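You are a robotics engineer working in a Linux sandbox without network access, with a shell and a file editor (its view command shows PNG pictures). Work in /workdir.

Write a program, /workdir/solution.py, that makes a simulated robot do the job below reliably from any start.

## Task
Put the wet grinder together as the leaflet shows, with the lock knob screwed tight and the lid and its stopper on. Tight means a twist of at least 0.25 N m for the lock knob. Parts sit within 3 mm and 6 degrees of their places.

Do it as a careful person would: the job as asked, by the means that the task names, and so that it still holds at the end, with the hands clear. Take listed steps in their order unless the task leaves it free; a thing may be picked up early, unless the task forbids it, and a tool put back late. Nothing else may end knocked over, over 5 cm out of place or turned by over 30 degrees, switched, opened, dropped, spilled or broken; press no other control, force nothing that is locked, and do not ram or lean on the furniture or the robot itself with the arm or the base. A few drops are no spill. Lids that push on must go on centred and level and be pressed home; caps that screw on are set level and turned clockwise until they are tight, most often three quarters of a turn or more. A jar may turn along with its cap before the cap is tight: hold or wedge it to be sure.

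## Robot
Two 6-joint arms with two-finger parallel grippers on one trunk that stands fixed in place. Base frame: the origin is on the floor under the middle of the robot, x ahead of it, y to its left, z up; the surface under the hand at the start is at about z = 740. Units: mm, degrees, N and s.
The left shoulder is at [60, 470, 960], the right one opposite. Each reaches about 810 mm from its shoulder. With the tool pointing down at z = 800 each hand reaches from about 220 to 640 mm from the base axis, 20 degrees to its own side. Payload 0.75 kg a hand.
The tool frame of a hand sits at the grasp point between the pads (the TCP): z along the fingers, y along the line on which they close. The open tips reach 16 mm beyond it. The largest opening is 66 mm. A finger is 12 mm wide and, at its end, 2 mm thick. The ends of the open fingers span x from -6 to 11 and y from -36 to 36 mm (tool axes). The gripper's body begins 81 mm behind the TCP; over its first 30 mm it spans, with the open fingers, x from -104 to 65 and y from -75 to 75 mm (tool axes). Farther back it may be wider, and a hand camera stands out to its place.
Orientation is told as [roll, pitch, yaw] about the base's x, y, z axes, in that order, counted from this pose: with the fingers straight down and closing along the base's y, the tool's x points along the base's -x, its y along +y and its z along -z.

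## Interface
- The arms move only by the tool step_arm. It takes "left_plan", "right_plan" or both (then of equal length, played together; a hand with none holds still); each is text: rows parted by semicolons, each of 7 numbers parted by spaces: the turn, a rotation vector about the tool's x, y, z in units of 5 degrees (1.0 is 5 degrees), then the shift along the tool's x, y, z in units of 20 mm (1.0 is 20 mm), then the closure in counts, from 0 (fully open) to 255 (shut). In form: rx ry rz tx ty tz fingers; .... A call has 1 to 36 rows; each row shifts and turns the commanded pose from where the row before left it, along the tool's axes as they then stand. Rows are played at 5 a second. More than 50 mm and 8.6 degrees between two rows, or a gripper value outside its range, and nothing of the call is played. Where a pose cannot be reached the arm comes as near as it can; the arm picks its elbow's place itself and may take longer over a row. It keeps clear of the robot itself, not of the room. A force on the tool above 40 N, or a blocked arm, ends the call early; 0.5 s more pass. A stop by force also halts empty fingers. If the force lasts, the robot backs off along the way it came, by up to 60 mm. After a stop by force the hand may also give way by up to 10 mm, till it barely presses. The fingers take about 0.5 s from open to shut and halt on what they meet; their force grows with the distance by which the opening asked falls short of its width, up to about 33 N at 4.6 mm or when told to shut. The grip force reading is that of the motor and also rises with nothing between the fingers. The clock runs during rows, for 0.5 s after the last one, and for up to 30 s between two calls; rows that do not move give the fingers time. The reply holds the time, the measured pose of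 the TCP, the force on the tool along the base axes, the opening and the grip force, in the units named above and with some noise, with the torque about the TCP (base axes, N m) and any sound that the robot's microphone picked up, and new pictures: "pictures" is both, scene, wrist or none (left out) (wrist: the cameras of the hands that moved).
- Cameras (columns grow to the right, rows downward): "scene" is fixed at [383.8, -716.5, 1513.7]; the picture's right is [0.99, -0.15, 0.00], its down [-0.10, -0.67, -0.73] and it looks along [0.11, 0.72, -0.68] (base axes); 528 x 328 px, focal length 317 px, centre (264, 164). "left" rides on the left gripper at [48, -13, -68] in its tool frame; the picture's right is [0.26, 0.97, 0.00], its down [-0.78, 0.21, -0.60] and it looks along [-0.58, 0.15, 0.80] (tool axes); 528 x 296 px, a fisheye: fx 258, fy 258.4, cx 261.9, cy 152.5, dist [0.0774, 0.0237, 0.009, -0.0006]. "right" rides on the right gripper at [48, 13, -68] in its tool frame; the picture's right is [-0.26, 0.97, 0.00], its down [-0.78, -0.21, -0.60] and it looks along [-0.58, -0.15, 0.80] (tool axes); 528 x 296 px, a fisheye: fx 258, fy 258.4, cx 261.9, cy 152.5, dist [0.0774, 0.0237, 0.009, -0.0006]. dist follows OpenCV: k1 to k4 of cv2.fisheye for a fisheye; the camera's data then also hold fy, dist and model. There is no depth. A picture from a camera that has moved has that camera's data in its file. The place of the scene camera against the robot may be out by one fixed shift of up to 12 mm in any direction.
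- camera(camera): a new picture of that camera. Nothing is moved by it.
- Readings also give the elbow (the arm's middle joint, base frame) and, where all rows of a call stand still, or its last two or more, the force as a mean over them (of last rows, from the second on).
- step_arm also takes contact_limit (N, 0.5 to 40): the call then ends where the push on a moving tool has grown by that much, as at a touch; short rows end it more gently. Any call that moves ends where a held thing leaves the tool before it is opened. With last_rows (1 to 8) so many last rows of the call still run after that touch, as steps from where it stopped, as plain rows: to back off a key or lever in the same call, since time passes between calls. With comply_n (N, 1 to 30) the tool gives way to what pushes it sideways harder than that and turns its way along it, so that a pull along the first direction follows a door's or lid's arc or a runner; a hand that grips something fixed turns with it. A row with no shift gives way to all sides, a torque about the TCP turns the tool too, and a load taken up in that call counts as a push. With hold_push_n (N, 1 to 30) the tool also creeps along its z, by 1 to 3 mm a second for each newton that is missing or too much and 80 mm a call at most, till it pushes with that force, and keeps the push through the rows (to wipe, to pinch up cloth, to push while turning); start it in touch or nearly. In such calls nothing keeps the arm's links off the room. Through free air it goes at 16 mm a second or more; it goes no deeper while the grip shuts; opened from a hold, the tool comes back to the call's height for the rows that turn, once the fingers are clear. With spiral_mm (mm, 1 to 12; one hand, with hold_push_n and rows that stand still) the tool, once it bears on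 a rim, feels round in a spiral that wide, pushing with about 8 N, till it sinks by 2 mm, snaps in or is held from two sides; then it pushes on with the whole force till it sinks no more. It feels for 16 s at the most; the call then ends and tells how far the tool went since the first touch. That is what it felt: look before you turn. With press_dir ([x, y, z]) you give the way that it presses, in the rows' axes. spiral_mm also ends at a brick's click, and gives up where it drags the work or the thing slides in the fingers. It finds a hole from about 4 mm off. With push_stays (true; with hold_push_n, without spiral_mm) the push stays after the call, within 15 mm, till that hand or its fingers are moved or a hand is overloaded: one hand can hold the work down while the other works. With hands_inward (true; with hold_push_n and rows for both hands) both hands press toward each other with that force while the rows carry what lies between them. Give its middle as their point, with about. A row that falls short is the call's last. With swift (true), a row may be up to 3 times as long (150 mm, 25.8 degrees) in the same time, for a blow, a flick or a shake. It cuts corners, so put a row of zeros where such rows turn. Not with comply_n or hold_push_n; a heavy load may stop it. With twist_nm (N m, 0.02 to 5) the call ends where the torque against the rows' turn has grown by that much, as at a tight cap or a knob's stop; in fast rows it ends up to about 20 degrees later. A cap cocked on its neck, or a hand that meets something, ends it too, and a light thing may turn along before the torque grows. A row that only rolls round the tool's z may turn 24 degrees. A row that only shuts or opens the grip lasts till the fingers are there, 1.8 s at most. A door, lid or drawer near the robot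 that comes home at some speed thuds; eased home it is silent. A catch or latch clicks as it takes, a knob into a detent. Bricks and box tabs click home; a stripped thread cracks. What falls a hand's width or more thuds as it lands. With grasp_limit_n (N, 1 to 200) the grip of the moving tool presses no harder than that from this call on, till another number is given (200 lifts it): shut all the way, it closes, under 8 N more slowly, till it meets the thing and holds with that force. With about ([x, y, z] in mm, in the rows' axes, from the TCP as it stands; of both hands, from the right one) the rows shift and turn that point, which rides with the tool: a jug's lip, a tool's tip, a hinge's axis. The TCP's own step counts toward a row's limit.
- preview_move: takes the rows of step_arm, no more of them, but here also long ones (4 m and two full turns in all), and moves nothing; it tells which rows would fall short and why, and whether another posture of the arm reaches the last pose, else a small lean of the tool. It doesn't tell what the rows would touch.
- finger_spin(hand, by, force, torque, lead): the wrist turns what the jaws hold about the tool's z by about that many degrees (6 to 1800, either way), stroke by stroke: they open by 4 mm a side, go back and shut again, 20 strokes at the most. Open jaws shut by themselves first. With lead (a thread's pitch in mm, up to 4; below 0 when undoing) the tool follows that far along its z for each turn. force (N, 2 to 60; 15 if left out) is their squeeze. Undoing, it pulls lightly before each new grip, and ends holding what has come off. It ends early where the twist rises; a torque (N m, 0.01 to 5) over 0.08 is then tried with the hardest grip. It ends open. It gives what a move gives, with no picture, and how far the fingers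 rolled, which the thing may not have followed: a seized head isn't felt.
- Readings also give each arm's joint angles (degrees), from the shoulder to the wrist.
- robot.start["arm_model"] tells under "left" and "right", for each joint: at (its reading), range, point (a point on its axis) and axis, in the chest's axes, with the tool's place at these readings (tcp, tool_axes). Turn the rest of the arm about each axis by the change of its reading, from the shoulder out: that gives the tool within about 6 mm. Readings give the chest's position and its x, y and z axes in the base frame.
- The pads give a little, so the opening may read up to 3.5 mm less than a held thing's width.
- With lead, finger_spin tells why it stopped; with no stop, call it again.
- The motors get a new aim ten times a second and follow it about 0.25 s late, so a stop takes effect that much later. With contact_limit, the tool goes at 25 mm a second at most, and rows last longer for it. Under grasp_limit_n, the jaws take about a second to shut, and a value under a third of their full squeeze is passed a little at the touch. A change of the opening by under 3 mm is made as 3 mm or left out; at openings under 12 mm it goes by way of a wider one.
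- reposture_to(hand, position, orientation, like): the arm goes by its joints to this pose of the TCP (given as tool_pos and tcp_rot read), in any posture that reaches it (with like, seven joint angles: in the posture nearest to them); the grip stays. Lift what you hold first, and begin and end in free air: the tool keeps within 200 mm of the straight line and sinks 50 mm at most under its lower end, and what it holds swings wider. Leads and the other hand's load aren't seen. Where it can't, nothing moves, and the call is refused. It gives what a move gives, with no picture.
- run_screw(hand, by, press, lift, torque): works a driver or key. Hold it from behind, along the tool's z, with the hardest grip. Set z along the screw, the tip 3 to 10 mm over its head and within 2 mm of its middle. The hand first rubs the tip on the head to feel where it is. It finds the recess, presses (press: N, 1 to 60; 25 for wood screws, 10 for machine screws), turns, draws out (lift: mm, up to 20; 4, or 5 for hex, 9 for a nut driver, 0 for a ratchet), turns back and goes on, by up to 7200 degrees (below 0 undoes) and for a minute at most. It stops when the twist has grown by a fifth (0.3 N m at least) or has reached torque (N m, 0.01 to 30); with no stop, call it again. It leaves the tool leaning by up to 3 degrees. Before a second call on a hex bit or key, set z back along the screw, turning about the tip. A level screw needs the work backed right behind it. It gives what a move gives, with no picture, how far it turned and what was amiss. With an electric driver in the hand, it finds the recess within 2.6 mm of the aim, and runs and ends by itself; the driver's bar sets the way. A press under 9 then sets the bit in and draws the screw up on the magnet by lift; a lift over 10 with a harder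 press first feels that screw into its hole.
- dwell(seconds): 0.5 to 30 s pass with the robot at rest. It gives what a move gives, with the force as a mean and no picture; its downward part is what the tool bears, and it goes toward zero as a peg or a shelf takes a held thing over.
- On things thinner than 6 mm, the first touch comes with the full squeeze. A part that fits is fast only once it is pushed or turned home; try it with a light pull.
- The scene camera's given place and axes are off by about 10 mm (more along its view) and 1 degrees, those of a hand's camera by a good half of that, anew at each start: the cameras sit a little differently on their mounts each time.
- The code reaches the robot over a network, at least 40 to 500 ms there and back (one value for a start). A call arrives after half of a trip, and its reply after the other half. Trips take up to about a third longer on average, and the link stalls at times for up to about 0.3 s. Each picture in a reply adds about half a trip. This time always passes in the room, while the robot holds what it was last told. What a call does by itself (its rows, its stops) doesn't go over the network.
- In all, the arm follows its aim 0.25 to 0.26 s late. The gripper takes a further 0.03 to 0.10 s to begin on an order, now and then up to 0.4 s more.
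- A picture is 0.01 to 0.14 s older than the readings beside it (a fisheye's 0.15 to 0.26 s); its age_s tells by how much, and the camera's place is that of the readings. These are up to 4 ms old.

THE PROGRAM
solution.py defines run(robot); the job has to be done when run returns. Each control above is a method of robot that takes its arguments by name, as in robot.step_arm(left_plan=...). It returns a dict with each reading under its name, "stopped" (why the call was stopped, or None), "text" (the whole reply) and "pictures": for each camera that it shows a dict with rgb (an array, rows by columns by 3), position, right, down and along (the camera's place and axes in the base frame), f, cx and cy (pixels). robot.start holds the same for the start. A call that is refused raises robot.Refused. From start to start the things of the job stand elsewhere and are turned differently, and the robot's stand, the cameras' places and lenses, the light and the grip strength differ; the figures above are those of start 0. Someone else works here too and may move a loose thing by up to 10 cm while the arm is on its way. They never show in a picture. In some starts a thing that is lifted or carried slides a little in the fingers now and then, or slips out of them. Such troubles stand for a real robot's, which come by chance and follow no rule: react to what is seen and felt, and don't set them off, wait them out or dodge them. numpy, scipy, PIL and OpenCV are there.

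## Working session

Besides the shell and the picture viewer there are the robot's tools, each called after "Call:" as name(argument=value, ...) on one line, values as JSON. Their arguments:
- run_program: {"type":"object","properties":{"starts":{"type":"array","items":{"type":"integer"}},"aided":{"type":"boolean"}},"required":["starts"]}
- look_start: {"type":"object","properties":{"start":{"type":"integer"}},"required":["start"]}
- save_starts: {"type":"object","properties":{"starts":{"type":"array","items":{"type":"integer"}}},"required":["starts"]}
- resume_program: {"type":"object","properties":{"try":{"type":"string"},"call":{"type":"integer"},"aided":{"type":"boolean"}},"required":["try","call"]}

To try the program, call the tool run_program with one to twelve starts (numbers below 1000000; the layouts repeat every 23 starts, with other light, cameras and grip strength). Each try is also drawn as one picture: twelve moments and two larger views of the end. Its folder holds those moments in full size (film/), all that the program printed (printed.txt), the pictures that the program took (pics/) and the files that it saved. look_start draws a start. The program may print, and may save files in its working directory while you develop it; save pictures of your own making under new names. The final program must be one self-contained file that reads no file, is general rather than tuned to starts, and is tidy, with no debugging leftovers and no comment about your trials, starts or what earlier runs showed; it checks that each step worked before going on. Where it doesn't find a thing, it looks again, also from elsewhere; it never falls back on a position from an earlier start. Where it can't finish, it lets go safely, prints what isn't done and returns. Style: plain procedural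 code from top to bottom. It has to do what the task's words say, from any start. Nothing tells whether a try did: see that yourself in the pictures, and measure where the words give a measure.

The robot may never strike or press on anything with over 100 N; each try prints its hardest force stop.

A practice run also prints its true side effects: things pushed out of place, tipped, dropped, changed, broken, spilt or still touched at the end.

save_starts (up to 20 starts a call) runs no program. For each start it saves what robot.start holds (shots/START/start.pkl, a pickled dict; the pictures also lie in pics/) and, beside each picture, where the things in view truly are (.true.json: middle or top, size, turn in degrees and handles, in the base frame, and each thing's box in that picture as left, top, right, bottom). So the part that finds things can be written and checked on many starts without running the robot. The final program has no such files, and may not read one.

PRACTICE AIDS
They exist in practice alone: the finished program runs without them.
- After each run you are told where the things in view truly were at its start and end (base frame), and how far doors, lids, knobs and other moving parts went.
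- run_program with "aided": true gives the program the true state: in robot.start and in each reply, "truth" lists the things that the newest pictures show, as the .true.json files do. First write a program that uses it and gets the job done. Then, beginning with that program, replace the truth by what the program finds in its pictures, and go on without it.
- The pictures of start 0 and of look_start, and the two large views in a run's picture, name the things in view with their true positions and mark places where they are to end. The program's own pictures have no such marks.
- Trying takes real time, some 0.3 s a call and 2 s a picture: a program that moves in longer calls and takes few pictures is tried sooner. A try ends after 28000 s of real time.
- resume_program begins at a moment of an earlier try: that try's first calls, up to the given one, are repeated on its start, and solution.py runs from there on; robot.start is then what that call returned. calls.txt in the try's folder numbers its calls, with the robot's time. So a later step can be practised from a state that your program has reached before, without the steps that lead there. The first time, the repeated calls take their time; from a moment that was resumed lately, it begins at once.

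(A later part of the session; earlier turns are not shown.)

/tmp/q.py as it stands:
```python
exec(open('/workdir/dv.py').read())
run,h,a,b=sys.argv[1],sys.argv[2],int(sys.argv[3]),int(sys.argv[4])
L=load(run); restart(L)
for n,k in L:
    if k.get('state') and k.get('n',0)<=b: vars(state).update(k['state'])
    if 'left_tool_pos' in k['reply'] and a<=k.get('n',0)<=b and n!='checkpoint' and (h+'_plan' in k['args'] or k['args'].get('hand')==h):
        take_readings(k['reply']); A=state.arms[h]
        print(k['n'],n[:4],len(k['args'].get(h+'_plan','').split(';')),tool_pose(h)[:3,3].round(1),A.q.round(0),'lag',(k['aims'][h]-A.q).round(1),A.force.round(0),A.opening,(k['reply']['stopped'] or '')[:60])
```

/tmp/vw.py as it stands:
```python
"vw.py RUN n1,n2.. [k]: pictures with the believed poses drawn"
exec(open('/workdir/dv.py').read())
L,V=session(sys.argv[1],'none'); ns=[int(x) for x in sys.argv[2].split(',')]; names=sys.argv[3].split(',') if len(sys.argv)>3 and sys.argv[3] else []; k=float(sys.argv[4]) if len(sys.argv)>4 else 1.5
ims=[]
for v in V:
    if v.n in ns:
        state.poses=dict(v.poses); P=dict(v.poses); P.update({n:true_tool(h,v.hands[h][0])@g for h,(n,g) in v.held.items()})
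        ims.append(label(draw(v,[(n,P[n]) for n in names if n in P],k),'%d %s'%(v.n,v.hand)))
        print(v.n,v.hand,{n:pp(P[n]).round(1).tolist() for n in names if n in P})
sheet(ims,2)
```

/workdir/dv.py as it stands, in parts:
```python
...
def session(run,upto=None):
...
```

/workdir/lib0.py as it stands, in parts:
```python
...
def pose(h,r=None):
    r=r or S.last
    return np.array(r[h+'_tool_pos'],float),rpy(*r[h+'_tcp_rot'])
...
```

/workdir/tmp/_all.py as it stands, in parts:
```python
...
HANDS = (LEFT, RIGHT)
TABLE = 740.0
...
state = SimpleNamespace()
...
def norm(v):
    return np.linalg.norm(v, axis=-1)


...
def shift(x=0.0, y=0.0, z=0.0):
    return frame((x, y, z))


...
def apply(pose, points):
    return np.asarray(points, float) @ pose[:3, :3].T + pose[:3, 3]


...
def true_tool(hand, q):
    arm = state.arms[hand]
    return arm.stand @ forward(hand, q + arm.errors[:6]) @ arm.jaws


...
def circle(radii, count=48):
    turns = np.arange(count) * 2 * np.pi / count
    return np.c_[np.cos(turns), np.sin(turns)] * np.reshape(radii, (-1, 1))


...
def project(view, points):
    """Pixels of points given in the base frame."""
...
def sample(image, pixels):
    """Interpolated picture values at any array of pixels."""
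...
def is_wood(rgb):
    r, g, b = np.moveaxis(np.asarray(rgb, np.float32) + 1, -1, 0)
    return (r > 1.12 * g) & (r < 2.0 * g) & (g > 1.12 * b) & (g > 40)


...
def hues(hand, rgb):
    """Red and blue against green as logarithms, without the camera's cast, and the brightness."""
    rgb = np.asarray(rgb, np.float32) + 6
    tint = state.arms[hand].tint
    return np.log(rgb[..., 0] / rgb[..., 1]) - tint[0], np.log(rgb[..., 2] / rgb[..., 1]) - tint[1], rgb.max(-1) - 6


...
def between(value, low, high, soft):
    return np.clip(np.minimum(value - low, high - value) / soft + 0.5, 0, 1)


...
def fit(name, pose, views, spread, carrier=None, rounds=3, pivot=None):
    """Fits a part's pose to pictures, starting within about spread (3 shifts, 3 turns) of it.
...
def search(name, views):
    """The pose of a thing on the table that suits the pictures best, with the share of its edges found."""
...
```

View /workdir/tmp/a.png

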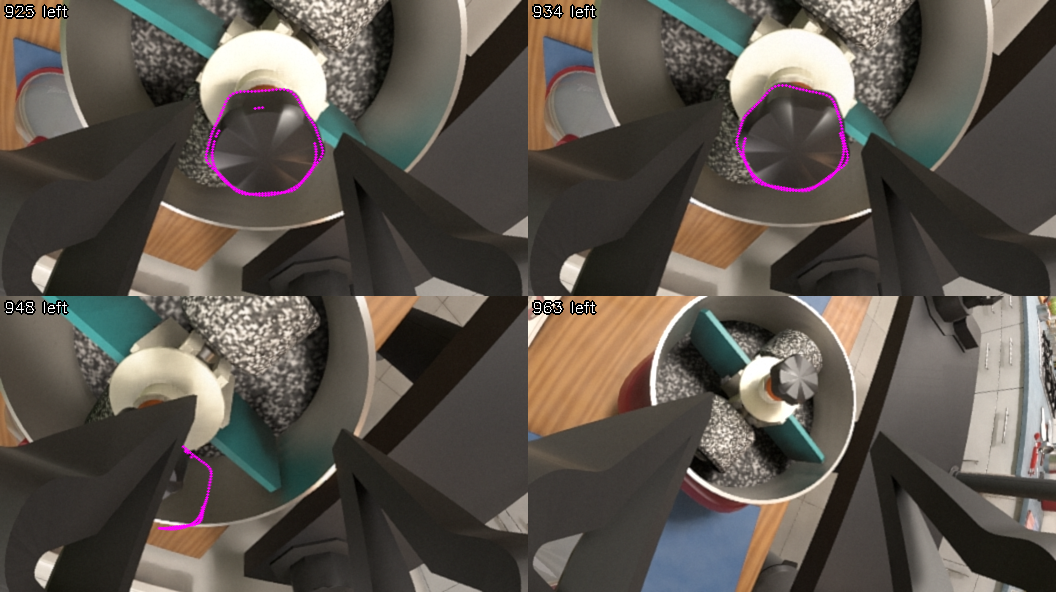

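```bash
cd /workdir; ls runs | tr '\n' ' '; echo; grep -H 'left the tool\|slipped\|thud\|not where' runs/0{1[5-9],2[0-7]}_*/printed.txt | cut -c1-170; for f in runs/0{1[5-9],2[0-7]}_*/printed.txt; do echo -n "$(basename $(dirname $f)):$(grep -c 'close_on.*opening' $f) "; done; echo; grep -H 'in measure_grasp' runs/02[3-7]_*/printed.txt | python3 -c "
import sys,re,numpy as np
for l in sys.stdin:
    m=re.search(r'd \[(.*)\]',l); v=np.array(m[1].split(),float)
    if abs(v[:3]).max()>3.5 or abs(v[3:]).max()>4: print(l.strip()[5:130].replace('/printed.txt:  ',''))
"
```

```text
002_start1 004_start0 005_start0 006_start0 007_start0 007_start23 008_start0 009_start0 009_start1 010_start0 010_start1 010_start14 010_start15 010_start2 010_start21 010_start23 010_start3 010_start4 010_start5 010_start6 010_start8 011_start0 012_start10 012_start11 012_start12 012_start13 012_start16 012_start17 012_start18 012_start19 012_start20 012_start6 012_start7 012_start9 013_start0 013_start16 013_start18 014_start0 015_start0 016_start0 017_start0 018_start0 019_start0 020_start0 021_start0 022_start0 023_start0 024_start0 025_start0 026_start1 026_start2 026_start3 026_start4 027_start28 027_start29 027_start30 027_start31 027_start32 027_start33 028_start32 029_start0 
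runs/017_start0/printed.txt:    raise Trouble("the %s is not where it was" % name)
runs/017_start0/printed.txt:<run_path>.Trouble: the roller 1 is not where it was
runs/019_start0/printed.txt:    raise Trouble("the %s is not where it was" % name)
runs/019_start0/printed.txt:<run_path>.Trouble: the plate is not where it was
runs/020_start0/printed.txt:TROUBLE the plate is not where it was
runs/026_start3/printed.txt:   [218] stopped: stopped in row 6 (left hand): the held thing left the tool; the commanded pose is now the measured one
runs/026_start3/printed.txt:Trouble: the holder slipped out of the left hand.
runs/026_start4/printed.txt:Trouble: the holder is not where it was.
runs/026_start4/printed.txt:Trouble: the knob is not where it was.
runs/026_start4/printed.txt:Trouble: the knob is not where it was.
runs/026_start4/printed.txt:Trouble: the knob is not where it was.
runs/026_start4/printed.txt:Trouble: the knob is not where it was.
runs/026_start4/printed.txt:Trouble: the knob is not where it was.
runs/026_start4/printed.txt:Trouble: the knob is not where it was.
runs/026_start4/printed.txt:Trouble: the knob is not where it was.
runs/026_start4/printed.txt:Trouble: the knob is not where it was.
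runs/027_start28/printed.txt:   [351] stopped: stopped in row 6 (right hand): the held thing left the tool; the commanded pose is now the measured one
runs/027_start28/printed.txt:Trouble: the roller 2 slipped out of the right hand.
runs/027_start28/printed.txt:Trouble: the wiper 1 is not where it was.
runs/027_start28/printed.txt:Trouble: the wiper 1 is not where it was.
runs/027_start28/printed.txt:Trouble: the wiper 1 is not where it was.
runs/027_start28/printed.txt:Trouble: the wiper 1 is not where it was.
runs/027_start30/printed.txt:   [942] stopped: stopped in row 5 (left hand): the held thing left the tool; the commanded pose is now the measured one
runs/027_start31/printed.txt:Trouble: the plate is not where it was.
runs/027_start31/printed.txt:Trouble: the knob is not where it was.
runs/027_start32/printed.txt:Trouble: the holder is not where it was.
runs/027_start32/printed.txt:Trouble: the holder is not where it was.
runs/027_start32/printed.txt:Trouble: the holder is not where it was.
runs/027_start32/printed.txt:Trouble: the holder is not where it was.
015_start0:0 016_start0:1 017_start0:3 018_start0:3 019_start0:6 020_start0:6 021_start0:0 022_start0:0 023_start0:0 024_start0:0 025_start0:13 026_start1:2 026_start2:2 026_start3:31 026_start4:16 027_start28:30 027_start29:16 027_start30:26 027_start31:29 027_start32:3 027_start33:10 
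025_start0 [992] fit stopper in measure_grasp by l: 0.42 d [-0.8  0.3  0.5  0.2  4.4 -0.1]
025_start0 [1005] fit stopper in measure_grasp by rrl: 0.37 d [ 0.9 -0.2 -1.2  0.2 -4.6  0. ]
026_start2 [92] fit drum in measure_grasp by l: 0.44 d [ 0.9 -0.1  4.2 -0.1 -0.2 -0. ]
026_start3 [748] fit wiper 2 in measure_grasp by l: 0.52 d [ 3.   5.3 -0.9 -7.5 -0.5 -2.5]
026_start3 [896] fit wiper 2 in measure_grasp by rrl: 0.68 d [ 1.5 -2.8  2.6  4.1  3.7  1.6]
026_start4 [309] fit holder in measure_grasp by r: 0.42 d [-6.4  1.6  3.1 -2.2 -0.6 -2.8]
027_start29 [99] fit drum in measure_grasp by l: 0.33 d [ 6.3 -0.8  6.1  1.7 -0.1 -0.6]
027_start29 [437] fit roller 2 in measure_grasp by l: 0.27 d [-8.8 -1.1 -0.1  2.  -7.  -0.1]
027_start29 [473] fit roller 2 in measure_grasp by rrl: 0.26 d [-0.3  1.2 -6.7 -0.5  0.9  0.4]
027_start29 [515] fit wiper 1 in measure_grasp by r: 0.33 d [ 0.5 -3.   0.   4.8  0.4  1.4]
027_start29 [518] fit wiper 1 in measure_grasp by r: 0.29 d [-0.1  3.5 -0.6 -4.8 -0.1 -0.7]
027_start29 [553] fit wiper 1 in measure_grasp by rrl: 0.54 d [ 0.8 -0.6 -4.2 -0.5 -1.  -0.2]
027_start31 [301] fit roller 1 in measure_grasp by r: 0.45 d [ 2.6 -0.3  4.2  0.8  2.2  0.6]
027_start31 [556] fit wiper 2 in measure_grasp by rrl: 0.43 d [ 3.8 -0.2 -0.2  0.8 -2.  -0.6]
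027_start31 [1069] fit lid in measure_grasp by rrl: 0.41 d [ 2.4 -1.1  3.8  0.2  0.5 -0.1]
```

```bash
cd /workdir; sed -n '/\[20[0-9]\]/,/holder held/p' runs/026_start3/printed.txt | cut -c1-130 | head -20; sed -n '/roller 1 on/,/wiper 1 held/p' runs/027_start28/printed.txt | grep -v misplacement | cut -c1-130; grep -A12 'the plate is not\|the knob is not' runs/027_start31/printed.txt | cut -c1-120 | grep -v misplacement; OMP_NUM_THREADS=1 python3 /tmp/q.py 027_start28 right 346 353 | sed 's/  */ /g'; OMP_NUM_THREADS=1 python3 /tmp/q.py 026_start3 left 214 219 | sed 's/  */ /g'
```

```text
   [209] fit holder in confirm by l: 0.38 d [-1.4  0.9 -0.  -0.   0.   0.1]
   [211] fit holder in confirm by l: 0.36 d [ 0.1  0.1 -0.1  0.   0.   0. ]
   [217] close_on left holder opening 27.1
   [218] stopped: stopped in row 6 (left hand): the held thing left the tool; the commanded pose is now the measured one
Trouble: the holder slipped out of the left hand.
== trouble 218: call 218 t 375 cpu 43
   [239] search holder [329.3 -37.8 740.3  61.1   0.2] 0.42
   [245] fit holder in confirm by l: 0.41 d [-0.7  0.6 -0.2  0.1 -0.1 -0.1]
   [247] fit holder in confirm by l: 0.38 d [ 0.2 -0.1 -0.2 -0.  -0.1 -0.1]
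   [254] close_on left holder opening 27.1
   [256] fit holder in measure_grasp by l: 0.36 d [-0.8  0.8  0.3 -0.1 -0.2 -1.4]
== holder held: call 256 t 434 cpu 46
== roller 1 on: call 336 t 474 cpu 46 wall 851
   [342] fit roller 2 in confirm by r: 0.56 d [ 0.2  0.6 -0.  -0.   0.  -0. ]
   [344] fit roller 2 in confirm by r: 0.51 d [ 0.2 -0.1  0.1 -0.1  0.  -0.2]
   [350] close_on right roller 2 opening 49.7
   [351] stopped: stopped in row 6 (right hand): the held thing left the tool; the commanded pose is now the measured one
Trouble: the roller 2 slipped out of the right hand.
== trouble 351: call 351 t 494 cpu 47 wall 882
   [372] search roller 2 [415.2 -95.3 781.9  94.4   0.1] 0.38
   [378] fit roller 2 in confirm by r: 0.54 d [ 0.1  0.4  0.1 -0.  -0.  -0.2]
   [380] fit roller 2 in confirm by r: 0.52 d [-0.2 -0.2  0.1 -0.1  0.  -0.3]
   [386] close_on right roller 2 opening 49.7
   [388] fit roller 2 in measure_grasp by r: 0.42 d [-0.  -0.2 -0.2 -0.   0.8  0. ]
   [391] fit roller 2 in measure_grasp by r: 0.26 d [ 0.  -0.2  0.   0.3  0.6  0.2]
   [395] fit roller 2 in hand_over by l: 0.35 d [-1.3  0.6 -1.   0.1 -0.2  0.3]
   [397] fit roller 2 in hand_over by l: 0.31 d [-0.2 -0.1  0.5  0.  -0.1  0.2]
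   [400] close_on left roller 2 opening 49.7
   [406] fit roller 2 in measure_grasp by l: 0.33 d [-0.2  0.2  0.9 -0.3  0.3  0.1]
== roller 2 held: call 408 t 581 cpu 50 wall 1006
   [421] fit roller 2 in measure_grasp by rrl: 0.29 d [ 0.4 -0.1 -0.2 -0.1  0.6  0.2]
   error [ 0.35  1.45 -0.  ] views 47 apart
== roller 2 lined up: call 421 t 608 cpu 52 wall 1054
   [433] at 50 aside [0. 0.] miss [ 0.   0.1 -0.8 -0.2 -1.3  0. ] short 0.0 push -0.4
   [439] on: height 21.0 push -2.0 [ -0.68  -0.51 -22.11   0.46  -0.46   0.06]
   [444] fit roller 2 in check_seat by l: 0.18 d [0.3 0.6 0.4 0.3 0.  1.2]
== roller 2 on: call 444 t 629 cpu 52 wall 1101
   [450] fit wiper 1 in confirm by r: 0.16 d [-0.  -0.3  0.1  0.   0.   0.1]
Trouble: the wiper 1 is not where it was.
== trouble 450: call 450 t 643 cpu 53 wall 1118
   [471] search wiper 1 [ 389.1 -276.9  747.2  -89.9    0.1] 0.57
   [477] fit wiper 1 in confirm by r: 0.15 d [-0.5 -0.2  0.  -0.   0.   0.3]
Trouble: the wiper 1 is not where it was.
== trouble 477: call 477 t 690 cpu 55 wall 1173
   [498] search wiper 1 [ 389.  -277.   747.4  -89.8    0.1] 0.53
   [505] fit wiper 1 in confirm by r: 0.16 d [-0.3 -0.4 -0.   0.  -0.   0.1]
Trouble: the wiper 1 is not where it was.
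== trouble 505: call 505 t 740 cpu 57 wall 1231
   [526] search wiper 1 [ 388.9 -276.9  747.4  -89.9    0. ] 0.53
   [533] fit wiper 1 in confirm by r: 0.14 d [ 0.  -0.4  0.   0.   0.   0.2]
Trouble: the wiper 1 is not where it was.
== trouble 533: call 533 t 790 cpu 59 wall 1284
   [554] search wiper 1 [ 388.9 -276.9  747.4  -89.8    0.1] 0.54
   [561] fit wiper 1 in confirm by r: 0.17 d [-0.1 -0.2 -0.   0.  -0.   0.1]
   [563] fit wiper 1 in confirm by r: 0.27 d [ 0.3 -0.1 -0.1 -0.1 -0.  -0.1]
   [570] close_on right wiper 1 opening 4.0
   [572] fit wiper 1 in measure_grasp by r: 0.38 d [ 0.3 -0.1 -0.6  0.1  0.4  0.5]
   [575] fit wiper 1 in measure_grasp by r: 0.29 d [ 0.1  0.1 -0.1 -0.1  0.2  0.1]
   [579] fit wiper 1 in hand_over by l: 0.59 d [ 0.4  1.6  0.2  0.1 -0.5  0.1]
   [581] fit wiper 1 in hand_over by l: 0.49 d [-0.1  0.7  1.   0.1 -0.2  0.2]
   [590] close_on left wiper 1 opening 4.0
   [596] fit wiper 1 in measure_grasp by l: 0.53 d [ 0.6  0.4 -3.1  0.2  1.2 -0.4]
== wiper 1 held: call 598 t 888 cpu 61 wall 1419
Trouble: the plate is not where it was.
== trouble 630: call 630 t 1028 cpu 68 wall 1798
   [651] search plate [313.4 -71.3 739.6   0.    0.1] 0.57
   [657] fit plate in confirm by l: 0.55 d [ 1.2 -0.2  0.7 -0.1 -0.   0. ]
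   [659] fit plate in confirm by l: 0.55 d [-0.2  0.2  0.7 -0.   0.1 -0. ]
   [667] close_on left plate opening 26.6
   [669] fit plate in measure_grasp by l: 0.56 d [-0.8  0.1 -0.4  0.2 -0.2  0. ]
== plate held: call 669 t 1088 cpu 69 wall 1876
   [682] fit plate in measure_grasp by rrl: 0.31 d [-0.1  0.3  1.6 -1.2  0.2  0.2]
--
Trouble: the knob is not where it was.
== trouble 823: call 823 t 1333 cpu 78 wall 2308
   [844] search knob [279.5  55.9 741.1  17.1   0. ] 0.29
   [853] search knob [279.3  55.7 741.7  18.1   0.1] 0.28
   [907] search knob [279.1  55.6 739.6  18.9   0. ] 0.47
   [914] fit knob in confirm by l: 0.22 d [-0.  -0.6  0.2  0.  -0.  -0.6]
   [916] fit knob in confirm by l: 0.25 d [ 0.9 -0.1  0.8 -0.  -0.   2.1]
   [923] close_on left knob opening 37.2
   [925] fit knob in measure_grasp by l: 0.33 d [ 0.4 -0.  -1.8 -0.3  0.3  1.1]
== knob held: call 925 t 1569 cpu 91 wall 2602
   [937] fit knob in measure_grasp by rrl: 0.24 d [-1.1  0.9  2.5 -0.6 -3.2  0.4]
346 step 1 [418.9 -94.2 818.6] [ 49. 39. 80. -11. 56. 54.] lag [ 0. -0.6 -0.3 0. -0.3 0.3] [-1. -2. 2.] 65.9 
347 step 1 [419.8 -92.2 815.3] [ 49. 39. 79. -10. 55. 55.] lag [-0. -0.7 0.2 0.1 -0.6 0.1] [-2. -1. 3.] 65.9 
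348 step 1 [419.2 -92.4 812.9] [ 49. 39. 80. -10. 55. 54.] lag [ 0. -0.7 -0.1 -0. -0.1 -0.2] [1. 2. 2.] 65.9 
349 step 3 [419.1 -92.5 812.8] [ 49. 39. 80. -10. 55. 54.] lag [ 0. -0.7 -0.1 -0. -0.1 -0.2] [3. 3. 3.] 49.7 
350 step 4 [419.1 -92.5 812.8] [ 49. 39. 80. -10. 55. 54.] lag [ 0. -0.7 -0.1 -0. -0.1 -0.2] [3. 4. 4.] 49.7 
351 step 6 [421.8 -89.2 870.1] [ 49. 34. 77. -10. 61. 53.] lag [-0.1 -2.1 -1.1 0. 0.4 -0.2] [-1. -2. -1.] 0.0 stopped in row 6 (right hand): the held thing left the tool;
214 step 1 [317.9 -33.1 804.7] [64. 47. 66. -5. 60. 38.] lag [-0. -0.7 -0.1 0. 0.1 -0.2] [ 2. -3. 2.] 52.7 
215 step 1 [317.7 -32.1 802.9] [64. 47. 66. -5. 60. 37.] lag [ 0. -0.8 0.2 -0.2 -0.3 0.5] [ 2. -3. 3.] 52.7 
216 step 3 [317.7 -32.3 802.4] [64. 47. 66. -5. 59. 38.] lag [-0. -0.8 0.1 -0.2 -0. 0.2] [ 3. -6. 5.] 27.1 
217 step 4 [317.8 -32.3 802.4] [64. 47. 66. -5. 60. 38.] lag [ 0. -0.8 0.1 -0.2 -0.1 0.1] [ 4. -8. 5.] 27.1 
218 step 6 [317.4 -32.1 848.9] [64. 44. 63. -4. 66. 38.] lag [-0. -2.3 -1.2 0. 0.4 -0.7] [-2. 6. 0.] 0.0 stopped in row 6 (left hand): the held thing left the tool; 
219 repo 1 [317.1 -31.2 848.6] [64. 44. 63. -4. 66. 38.] lag [-0. -1.2 -0.7 -0. -0.2 -0. ] [-1. 1. -0.] 0.0 
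```

```bash
cd /workdir; grep -B4 'the plate is not\|the knob is not' runs/027_start31/printed.txt | cut -c1-120; OMP_NUM_THREADS=1 python3 /tmp/q.py 027_start31 right 612 627 | sed 's/  */ /g' | cut -c1-100;  OMP_NUM_THREADS=1 python3 /tmp/q.py 027_start31 right 803 820 | sed 's/  */ /g'| cut -c1-100; OMP_NUM_THREADS=1 python3 /tmp/vw.py 027_start31 630,823,914,916,960,1036 knob,plate 1.2
```

```text
   [608] close_on right plate opening 26.2
   [610] fit plate in measure_grasp by r: 0.61 d [-0.  -0.2 -1.2 -0.6  0.2 -0.1]
   [613] fit plate in measure_grasp by r: 0.63 d [-0.1  0.   0.  -0.1  0.  -0.1]
   [630] fit plate in confirm by l: 0.03 d [-0.7  2.7 -0.   0.   0.  -0. ]
Trouble: the plate is not where it was.
--
   [800] close_on right knob opening 37.6
   [802] fit knob in measure_grasp by r: 0.31 d [-1.   0.  -1.1 -0.2  0.2 -0.2]
   [805] fit knob in measure_grasp by r: 0.32 d [ 0.1  0.1 -0.3 -0.2 -0.1 -0. ]
   [823] fit knob in confirm by l: 0.12 d [ 8.7 -1.1  0.  -0.  -0.   2.2]
Trouble: the knob is not where it was.
612 step 16 [311.4 -4.8 814.3] [ 62. 40. 78. 1. 54. -47.] lag [ 0.2 -0.7 0.4 0.2 -0.6 0.1] [1. 2. 2.
613 step 2 [311.4 -5.5 813.2] [ 62. 40. 78. 2. 54. -47.] lag [ 0.3 -0.7 0.1 0.1 -0.3 0.3] [2. 3. 2.]
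614 step 3 [310.9 -5.2 777.7] [ 62. 43. 79. 2. 49. -47.] lag [ 0.2 -0.6 0. -0.1 -0.2 -0.3] [2. 2. 2.
615 step 1 [311.1 -6. 775.7] [ 62. 43. 80. 2. 48. -48.] lag [-0. -0.6 -0.1 -0.2 -0.1 -0. ] [0. 2. 3.
616 step 1 [310.4 -7.6 771.5] [ 62. 44. 80. 2. 48. -48.] lag [-0. -0.5 -0.3 -0.1 -0. -0.1] [0. 1. 4.
617 step 1 [310.2 -8.1 767.4] [ 62. 44. 80. 2. 48. -48.] lag [ 0. -0.6 -0.3 -0.1 -0.3 -0. ] [ 0. -2.
618 step 1 [312.3 -7.1 764.3] [ 62. 45. 80. 2. 47. -48.] lag [ 0.1 -0.6 -0.2 0.1 -0. 0.2] [ 1. -1. 2
619 step 1 [312. -7.2 762.9] [ 62. 45. 80. 2. 47. -48.] lag [-0. -0.4 -0.2 0.5 -0.2 0. ] [-1. -3. 5.
620 step 1 [312.1 -7.1 762.9] [ 62. 45. 80. 2. 47. -48.] lag [ 0.1 -0.2 -0.1 0.6 -0.5 -0.3] [-3. -5.
621 step 3 [311.8 -7.4 762.8] [ 62. 45. 80. 2. 47. -48.] lag [-0. -1.2 -0.5 0. -0.1 0.1] [ 0. -0. 0.
622 step 3 [311.9 -7. 763. ] [ 62. 45. 80. 2. 47. -48.] lag [-0. -1.1 -0.6 0. 0. 0.1] [-1. -2. 1.] 5
623 repo 1 [311.9 -6.9 763. ] [ 62. 45. 80. 2. 47. -48.] lag [-0. -1.2 -0.5 0. 0. -0. ] [-1. -1. 0.]
624 step 5 [311.3 -6.6 811.6] [ 62. 40. 79. 1. 53. -47.] lag [-0.1 -2.1 -0.9 -0.1 0.1 0.2] [ 0. -0. 
625 repo 1 [311.5 -6.1 812.7] [ 62. 40. 79. 2. 53. -47.] lag [ 0. -1.1 -0.5 -0. -0.1 0.1] [-1. -1. -
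626 step 15 [ 298.8 -399. 1081.3] [ 19. -24. 110. -7. 89. -2.] lag [-0.7 -0.5 -0.3 0. 0. 0.2] [6. 2.
803 repo 1 [ 747.3 -406.8 816. ] [ 7. 64. 36. -6. 50. -5.] lag [ 0. -1.2 -1. 0.1 -0. 0.1] [-6. -0. -
804 step 21 [268.6 48.7 815.6] [ 68. 36. 91. 12. 24. -31.] lag [ 0.2 -0.3 -0.3 -0.2 -0.3 0.1] [1. 2.
805 step 2 [268.3 48.7 815.2] [ 68. 36. 91. 12. 24. -31.] lag [ 0.2 -0.3 -0.4 -0.3 -0.3 0.1] [1. 1. 
806 step 3 [269.1 47.7 783.3] [ 68. 40. 91. 14. 21. -33.] lag [-0. 0.3 -0.7 0.7 -0.9 -1. ] [-1. -1. 
807 step 1 [268.9 47.4 781.5] [ 68. 40. 91. 14. 21. -33.] lag [-0. 0.4 -0.7 0.8 -1.5 -0.9] [-1. -2. 
808 step 1 [268.8 47.4 781.4] [ 68. 40. 91. 14. 21. -33.] lag [-0. 0.7 -0.8 1. -1.6 -1. ] [-2. -2. 2
809 step 1 [268.8 47.4 781.3] [ 68. 40. 91. 14. 21. -33.] lag [ 0. 0.8 -0.8 0.9 -1.6 -1. ] [-2. -2. 
810 step 1 [268.8 47.4 781.2] [ 68. 40. 91. 14. 21. -33.] lag [ 0. 0.8 -0.8 0.9 -1.6 -1. ] [-2. -2. 
811 step 1 [268.8 47.4 781.1] [ 68. 40. 91. 14. 21. -33.] lag [ 0. 0.8 -0.7 0.8 -1.7 -0.7] [-1. -2. 
812 step 1 [268.8 47.4 781. ] [ 68. 40. 91. 14. 21. -33.] lag [ 0. 0.8 -0.7 0.9 -1.6 -0.9] [-0. -0. 
813 step 1 [269.1 47.4 780.8] [ 68. 40. 91. 14. 21. -33.] lag [ 0. 0.8 -0.7 0.9 -1.7 -0.8] [-1. -2. 
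814 step 3 [267. 44.1 781.5] [ 68. 40. 91. 13. 22. -33.] lag [-0. -0.8 -0.5 1.2 -1.7 -0.7] [ 3. 4. -
815 step 3 [266.4 44.6 783.1] [ 68. 39. 92. 13. 22. -33.] lag [-0.1 -0.6 -0.6 0.9 -1.6 -0.8] [ 2. 7.
816 repo 1 [266.5 44.7 783.3] [ 68. 39. 91. 13. 22. -33.] lag [ 0. -1.1 -0.5 -0.1 -0.1 0.2] [-0. -1.
817 step 5 [265.2 44.9 831.7] [ 68. 34. 91. 10. 28. -30.] lag [-0.1 -2. -1.1 -1. 0.2 1.6] [-1. -0. -
818 repo 1 [266.2 45.6 832.9] [ 68. 34. 91. 10. 28. -29.] lag [ 0. -1.1 -0.4 0.4 -0.1 -0.5] [1. 2. 0
819 step 16 [ 299.9 -400.4 1081.8] [ 19. -24. 110. -7. 89. -2.] lag [-0.2 -0.6 -0.2 -0.1 0.1 0.4] [4
630 left {'knob': [752.2, -407.1, 740.1, 4.4, 0.0], 'plate': [312.8, -8.7, 740.0, 80.0, 0.0]}
823 left {'knob': [269.4, 50.4, 740.0, 80.0, 0.0], 'plate': [462.8, 168.3, 968.3, 17.9, 0.2]}
914 left {'knob': [279.1, 55.6, 739.6, 18.9, 0.0], 'plate': [462.8, 168.3, 968.3, 17.9, 0.2]}
916 left {'knob': [279.1, 55.1, 739.8, 18.3, 0.0], 'plate': [462.8, 168.3, 968.3, 17.9, 0.2]}
960 left {'knob': [461.3, 166.8, 1001.7, -70.2, 5.4], 'plate': [462.8, 168.3, 968.3, 17.9, 0.2]}
1036 left {'knob': [462.2, 165.1, 998.8, 6.7, 3.4], 'plate': [462.8, 168.3, 968.3, 17.9, 0.2]}
```

View /workdir/tmp/a.png

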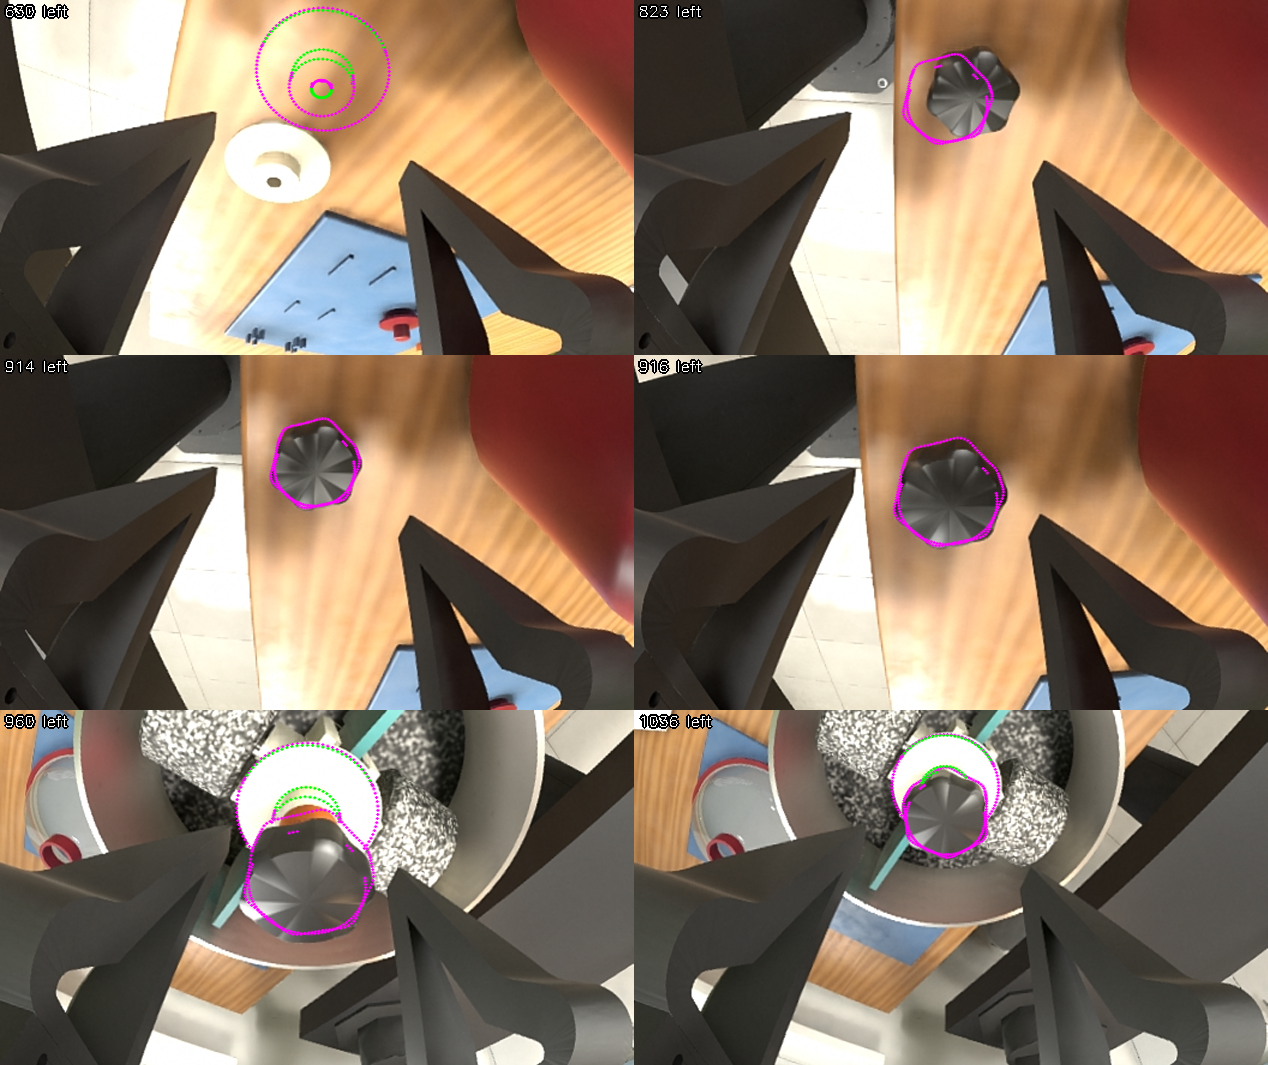

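```bash
cd /workdir; cat > /tmp/a.py <<'E'
exec(open('/workdir/dv.py').read())
for run in ['027_start%d'%s for s in range(28,34)]+['026_start3','026_start4','025_start0']:
    try: L,V=session(run,'none')
    except Exception as e: print(run,e); continue
    spots=np.stack(np.meshgrid(np.arange(280,780,8),np.arange(-700,700,8),TABLE),-1).reshape(-1,3)
    for h in HANDS:
        vs=[v for v in V[:26] if v.hand==h]
        rgb=np.concatenate([sample(v.rgb,project(v,spots)[sample(v.clear,project(v,spots))>0.9]) for v in vs]); w=rgb[is_wood(rgb)]
        ks=[]
        for v in V:
            P=dict(v.poses); P.update({n:true_tool(hh,v.hands[hh][0])@g for hh,(n,g) in v.held.items()})
            if v.hand==h and 'knob' in P and norm(P['knob'][:3,3]-v.pose[:3,3])<200:
                px=project(v,apply(P['knob'],np.c_[circle(14,24),np.full(24,23)])); ok=sample(v.clear,px)>.9
                if ok.sum()>10: ks.append(np.percentile(sample(v.rgb,px[ok]).max(1),[50,85]))
        print(run,h,'wood g',np.median(w[:,1]) if len(w) else 0,'knob',np.percentile(ks,[20,50,80],axis=0).T.round(0).tolist() if ks else None,len(ks))
    del L,V
E
OMP_NUM_THREADS=1 python3 /tmp/a.py
```

```text
027_start28 left wood g 142.0 knob [[49.0, 65.0, 70.0], [80.0, 86.0, 94.0]] 16
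027_start28 right wood g 157.0 knob [[29.0, 52.0, 77.0], [35.0, 68.0, 96.0]] 10
027_start29 left wood g 146.0 knob [[65.0, 74.0, 78.0], [107.0, 126.0, 136.0]] 16
027_start29 right wood g 172.0 knob [[50.0, 76.0, 83.0], [64.0, 88.0, 112.0]] 8
027_start30 left wood g 115.0 knob [[32.0, 68.0, 70.0], [63.0, 88.0, 95.0]] 12
027_start30 right wood g 143.0 knob [[28.0, 32.0, 42.0], [30.0, 37.0, 52.0]] 5
027_start31 left wood g 169.0 knob [[91.0, 98.0, 138.0], [124.0, 135.0, 166.0]] 18
027_start31 right wood g 165.0 knob [[40.0, 55.0, 186.0], [47.0, 78.0, 237.0]] 7
027_start32 left wood g 133.0 knob None 0
027_start32 right wood g 140.0 knob None 0
027_start33 left wood g 142.0 knob None 0
027_start33 right wood g 155.0 knob None 0
026_start3 left wood g 127.0 knob [[52.0, 72.0, 88.0], [85.0, 111.0, 119.0]] 18
026_start3 right wood g 160.0 knob [[49.0, 86.0, 148.0], [60.0, 144.0, 150.0]] 9
026_start4 left wood g 136.0 knob None 0
026_start4 right wood g 136.0 knob [[27.0, 31.0, 36.0], [31.0, 36.0, 41.0]] 16
025_start0 left wood g 132.0 knob [[66.0, 80.0, 86.0], [109.0, 138.0, 169.0]] 17
025_start0 right wood g 147.0 knob [[40.0, 102.0, 240.0], [49.0, 151.0, 255.0]] 6
```

```bash
cd /workdir; cat > /tmp/a.py <<'E'
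exec(open('/workdir/dv.py').read())
old=likeness
def mk(top,soft):
    def lk(colour,hand,rgb):
        if colour!='black': return old(colour,hand,rgb)
        red,blue,light=hues(hand,rgb); gloss=np.clip(70-light,0,40)/80
        return between(light,-99,top,soft)*between(red,-0.35,0.3+gloss,0.15)*between(blue,-0.45-gloss,0.3,0.15)
    return lk
for run in ['027_start%d'%s for s in (28,29,30,31)]+['026_start3','025_start0']:
    L,V=session(run,'none'); R=[]
    for v in V:
        if 'knob' in v.poses and norm(v.poses['knob'][:3,3]-v.pose[:3,3])<190 and v.n>40 and sample(v.clear,project(v,apply(v.poses['knob'],(0,0,20))))>.9:
            state.poses=dict(v.poses); r=[]
            for top,soft in ((85,40),(120,60),(150,80)):
                likeness=mk(top,soft); r.append(fit('knob',v.poses['knob'],[v],(3,3,2,.7,.7,10))[1])
                r.append(fit('knob',shift(30,25,0)@v.poses['knob'],[v],(4,4,1,.7,.7,10))[1])
            R.append(r)
    R=np.array(R); print(run,len(R),'true p20',np.percentile(R[:,::2],20,axis=0),'med',np.median(R[:,::2],0),'false max',R[:,1::2].max(0))
    del L,V
E
OMP_NUM_THREADS=1 python3 /tmp/a.py; cat /tmp/t_find.py; cat /tmp/t_plan.py
```

```text
027_start28 18 true p20 [0.38 0.36 0.35] med [0.44 0.46 0.42] false max [0.19 0.18 0.2 ]
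027_start29 19 true p20 [0.36 0.42 0.44] med [0.37 0.44 0.47] false max [0.02 0.03 0.03]
027_start30 12 true p20 [0.45 0.44 0.42] med [0.46 0.45 0.43] false max [0.15 0.17 0.16]
027_start31 17 true p20 [0.06 0.14 0.15] med [0.24 0.41 0.42] false max [0.22 0.24 0.22]
026_start3 19 true p20 [0.1  0.13 0.13] med [0.46 0.49 0.48] false max [0.3  0.24 0.17]
025_start0 17 true p20 [0.03 0.04 0.05] med [0.34 0.41 0.44] false max [0.14 0.18 0.21]
exec(open('/workdir/dv.py').read())
TN={'base':'grinder base','drum':'grinder drum','holder':'roller holder','roller':'stone roller','wiper':'batter wiper','plate':'pressure plate','ring':'buffer ring','lid':'grinder lid','stopper':'lid stopper','knob':'lock knob'}
for s in map(int,sys.argv[1:]):
    if glob.glob('runs/012_start%d'%s): V=session('012_start%d'%s)[1][:26]; balance_colours(V); state.poses={}
    else: V=sviews(s)
    T=truth(s); t0=time.time(); o=[]; state.table_edge=table_edge(V)
    for n in THINGS:
        P,q=search(n,V); note(n,turn_to_vents(P,V) if n=='base' else P)
        c=apply(P,shape_of(n).middle); e=''
        tt=T.get(TN.get(kind_of(n)))
        if tt:
            t=min(tt,key=lambda t:norm(np.array(t['centre'])[:2]-c[:2])); d=norm((c-t['centre'])[:2])
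            dy=wrap(heading(P[:2,0])-t['yaw']+(180 if kind_of(n)=='roller' else 0),{'base':90,'holder':180,'roller':360,'wiper':360,'knob':60,'board':90}.get(kind_of(n),1))
            dt=angle(P[:3,2],UP)-t['tilt']*(kind_of(n)!='roller')
            e='%.0f/%.0f/%.0f!'%(d,dy,dt) if d>14 or abs(dy)>3 or abs(dt)>3 else ''
        if e or q<SIGNS[kind_of(n)][4] or n=='base': o.append('%s %.2f %s'%(n[:3],q,e))
    print(s,'%.0fs'%(time.time()-t0),state.table_edge,'|'.join(o),flush=True)
    pickle.dump((state.poses,state.table_edge),open(f'tmp/poses_{s}.pkl','wb'))
exec(open('/workdir/dv.py').read())
def desc(h,T): return 'lean %.0f q %s'%(angle(T[:3,2],-UP),joints_for(h,T).round().astype(int))
names=sys.argv[1].split(',')
for s in map(int,sys.argv[2:]):
    if glob.glob('runs/012_start%d'%s): session('012_start%d'%s)
    else: sviews(s)
    state.poses,state.table_edge=pickle.load(open(f'tmp/poses_{s}.pkl','rb')); P=state.poses
    st=plan_drag(); B=P['base']; d0=norm((B[:3,3]-SHOULDER[LEFT])[:2]); note('base',frame(st)@B); B=P['base']
    print('S',s,'d %.0f->%.0f'%(d0,norm((B[:3,3]-SHOULDER[LEFT])[:2])),end=' ')
    t0=time.time()
    for n in ('drum','holder','roller 1','roller 2','wiper 1','wiper 2','plate','ring','knob','lid','stopper'):
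        _,_,clear,_,low=STAGES[kind_of(n)]; low=max(low,0); goals,rise=raised(np.array(twins_of(n,B@SEATS[n])),low),clear+APPROACH-low
        if kind_of(n) in names or names==['all']:
            if n in('drum','lid'): p=plan_carry(LEFT,n,P[n],goals,rise); t=p and '%.0f'%p.cost
            elif kind_of(n) in('roller','wiper'):
                p=plan_handover(n,handy_grips(RIGHT,n,[P[n]],HOVER,50),goals,rise); t=p and '%.0f'%p.cost
                if 0: t+='\n      at %s give %s %s take %s %s seat %s\n'%(pp(p.place).round(),p.give.grip.tool[:3,3].round(),desc(RIGHT,p.place@p.give.grip.tool),p.take.grip.tool[:3,3].round(),desc(LEFT,p.place@p.twin@p.take.grip.tool),desc(LEFT,p.take.goal@p.take.grip.tool))
            else:
                p=plan_carry(LEFT,n,P[n],goals,rise); t=p and 'L%.0f'%p.cost
                if not p: p=plan_relay(n,goals,rise); t=p and '%.0f'%p.total
            print(' ',n[:3],t or 'NONE',end='')
        P[n]=B@SEATS[n]
    print(' %.0fs'%(time.time()-t0))
```

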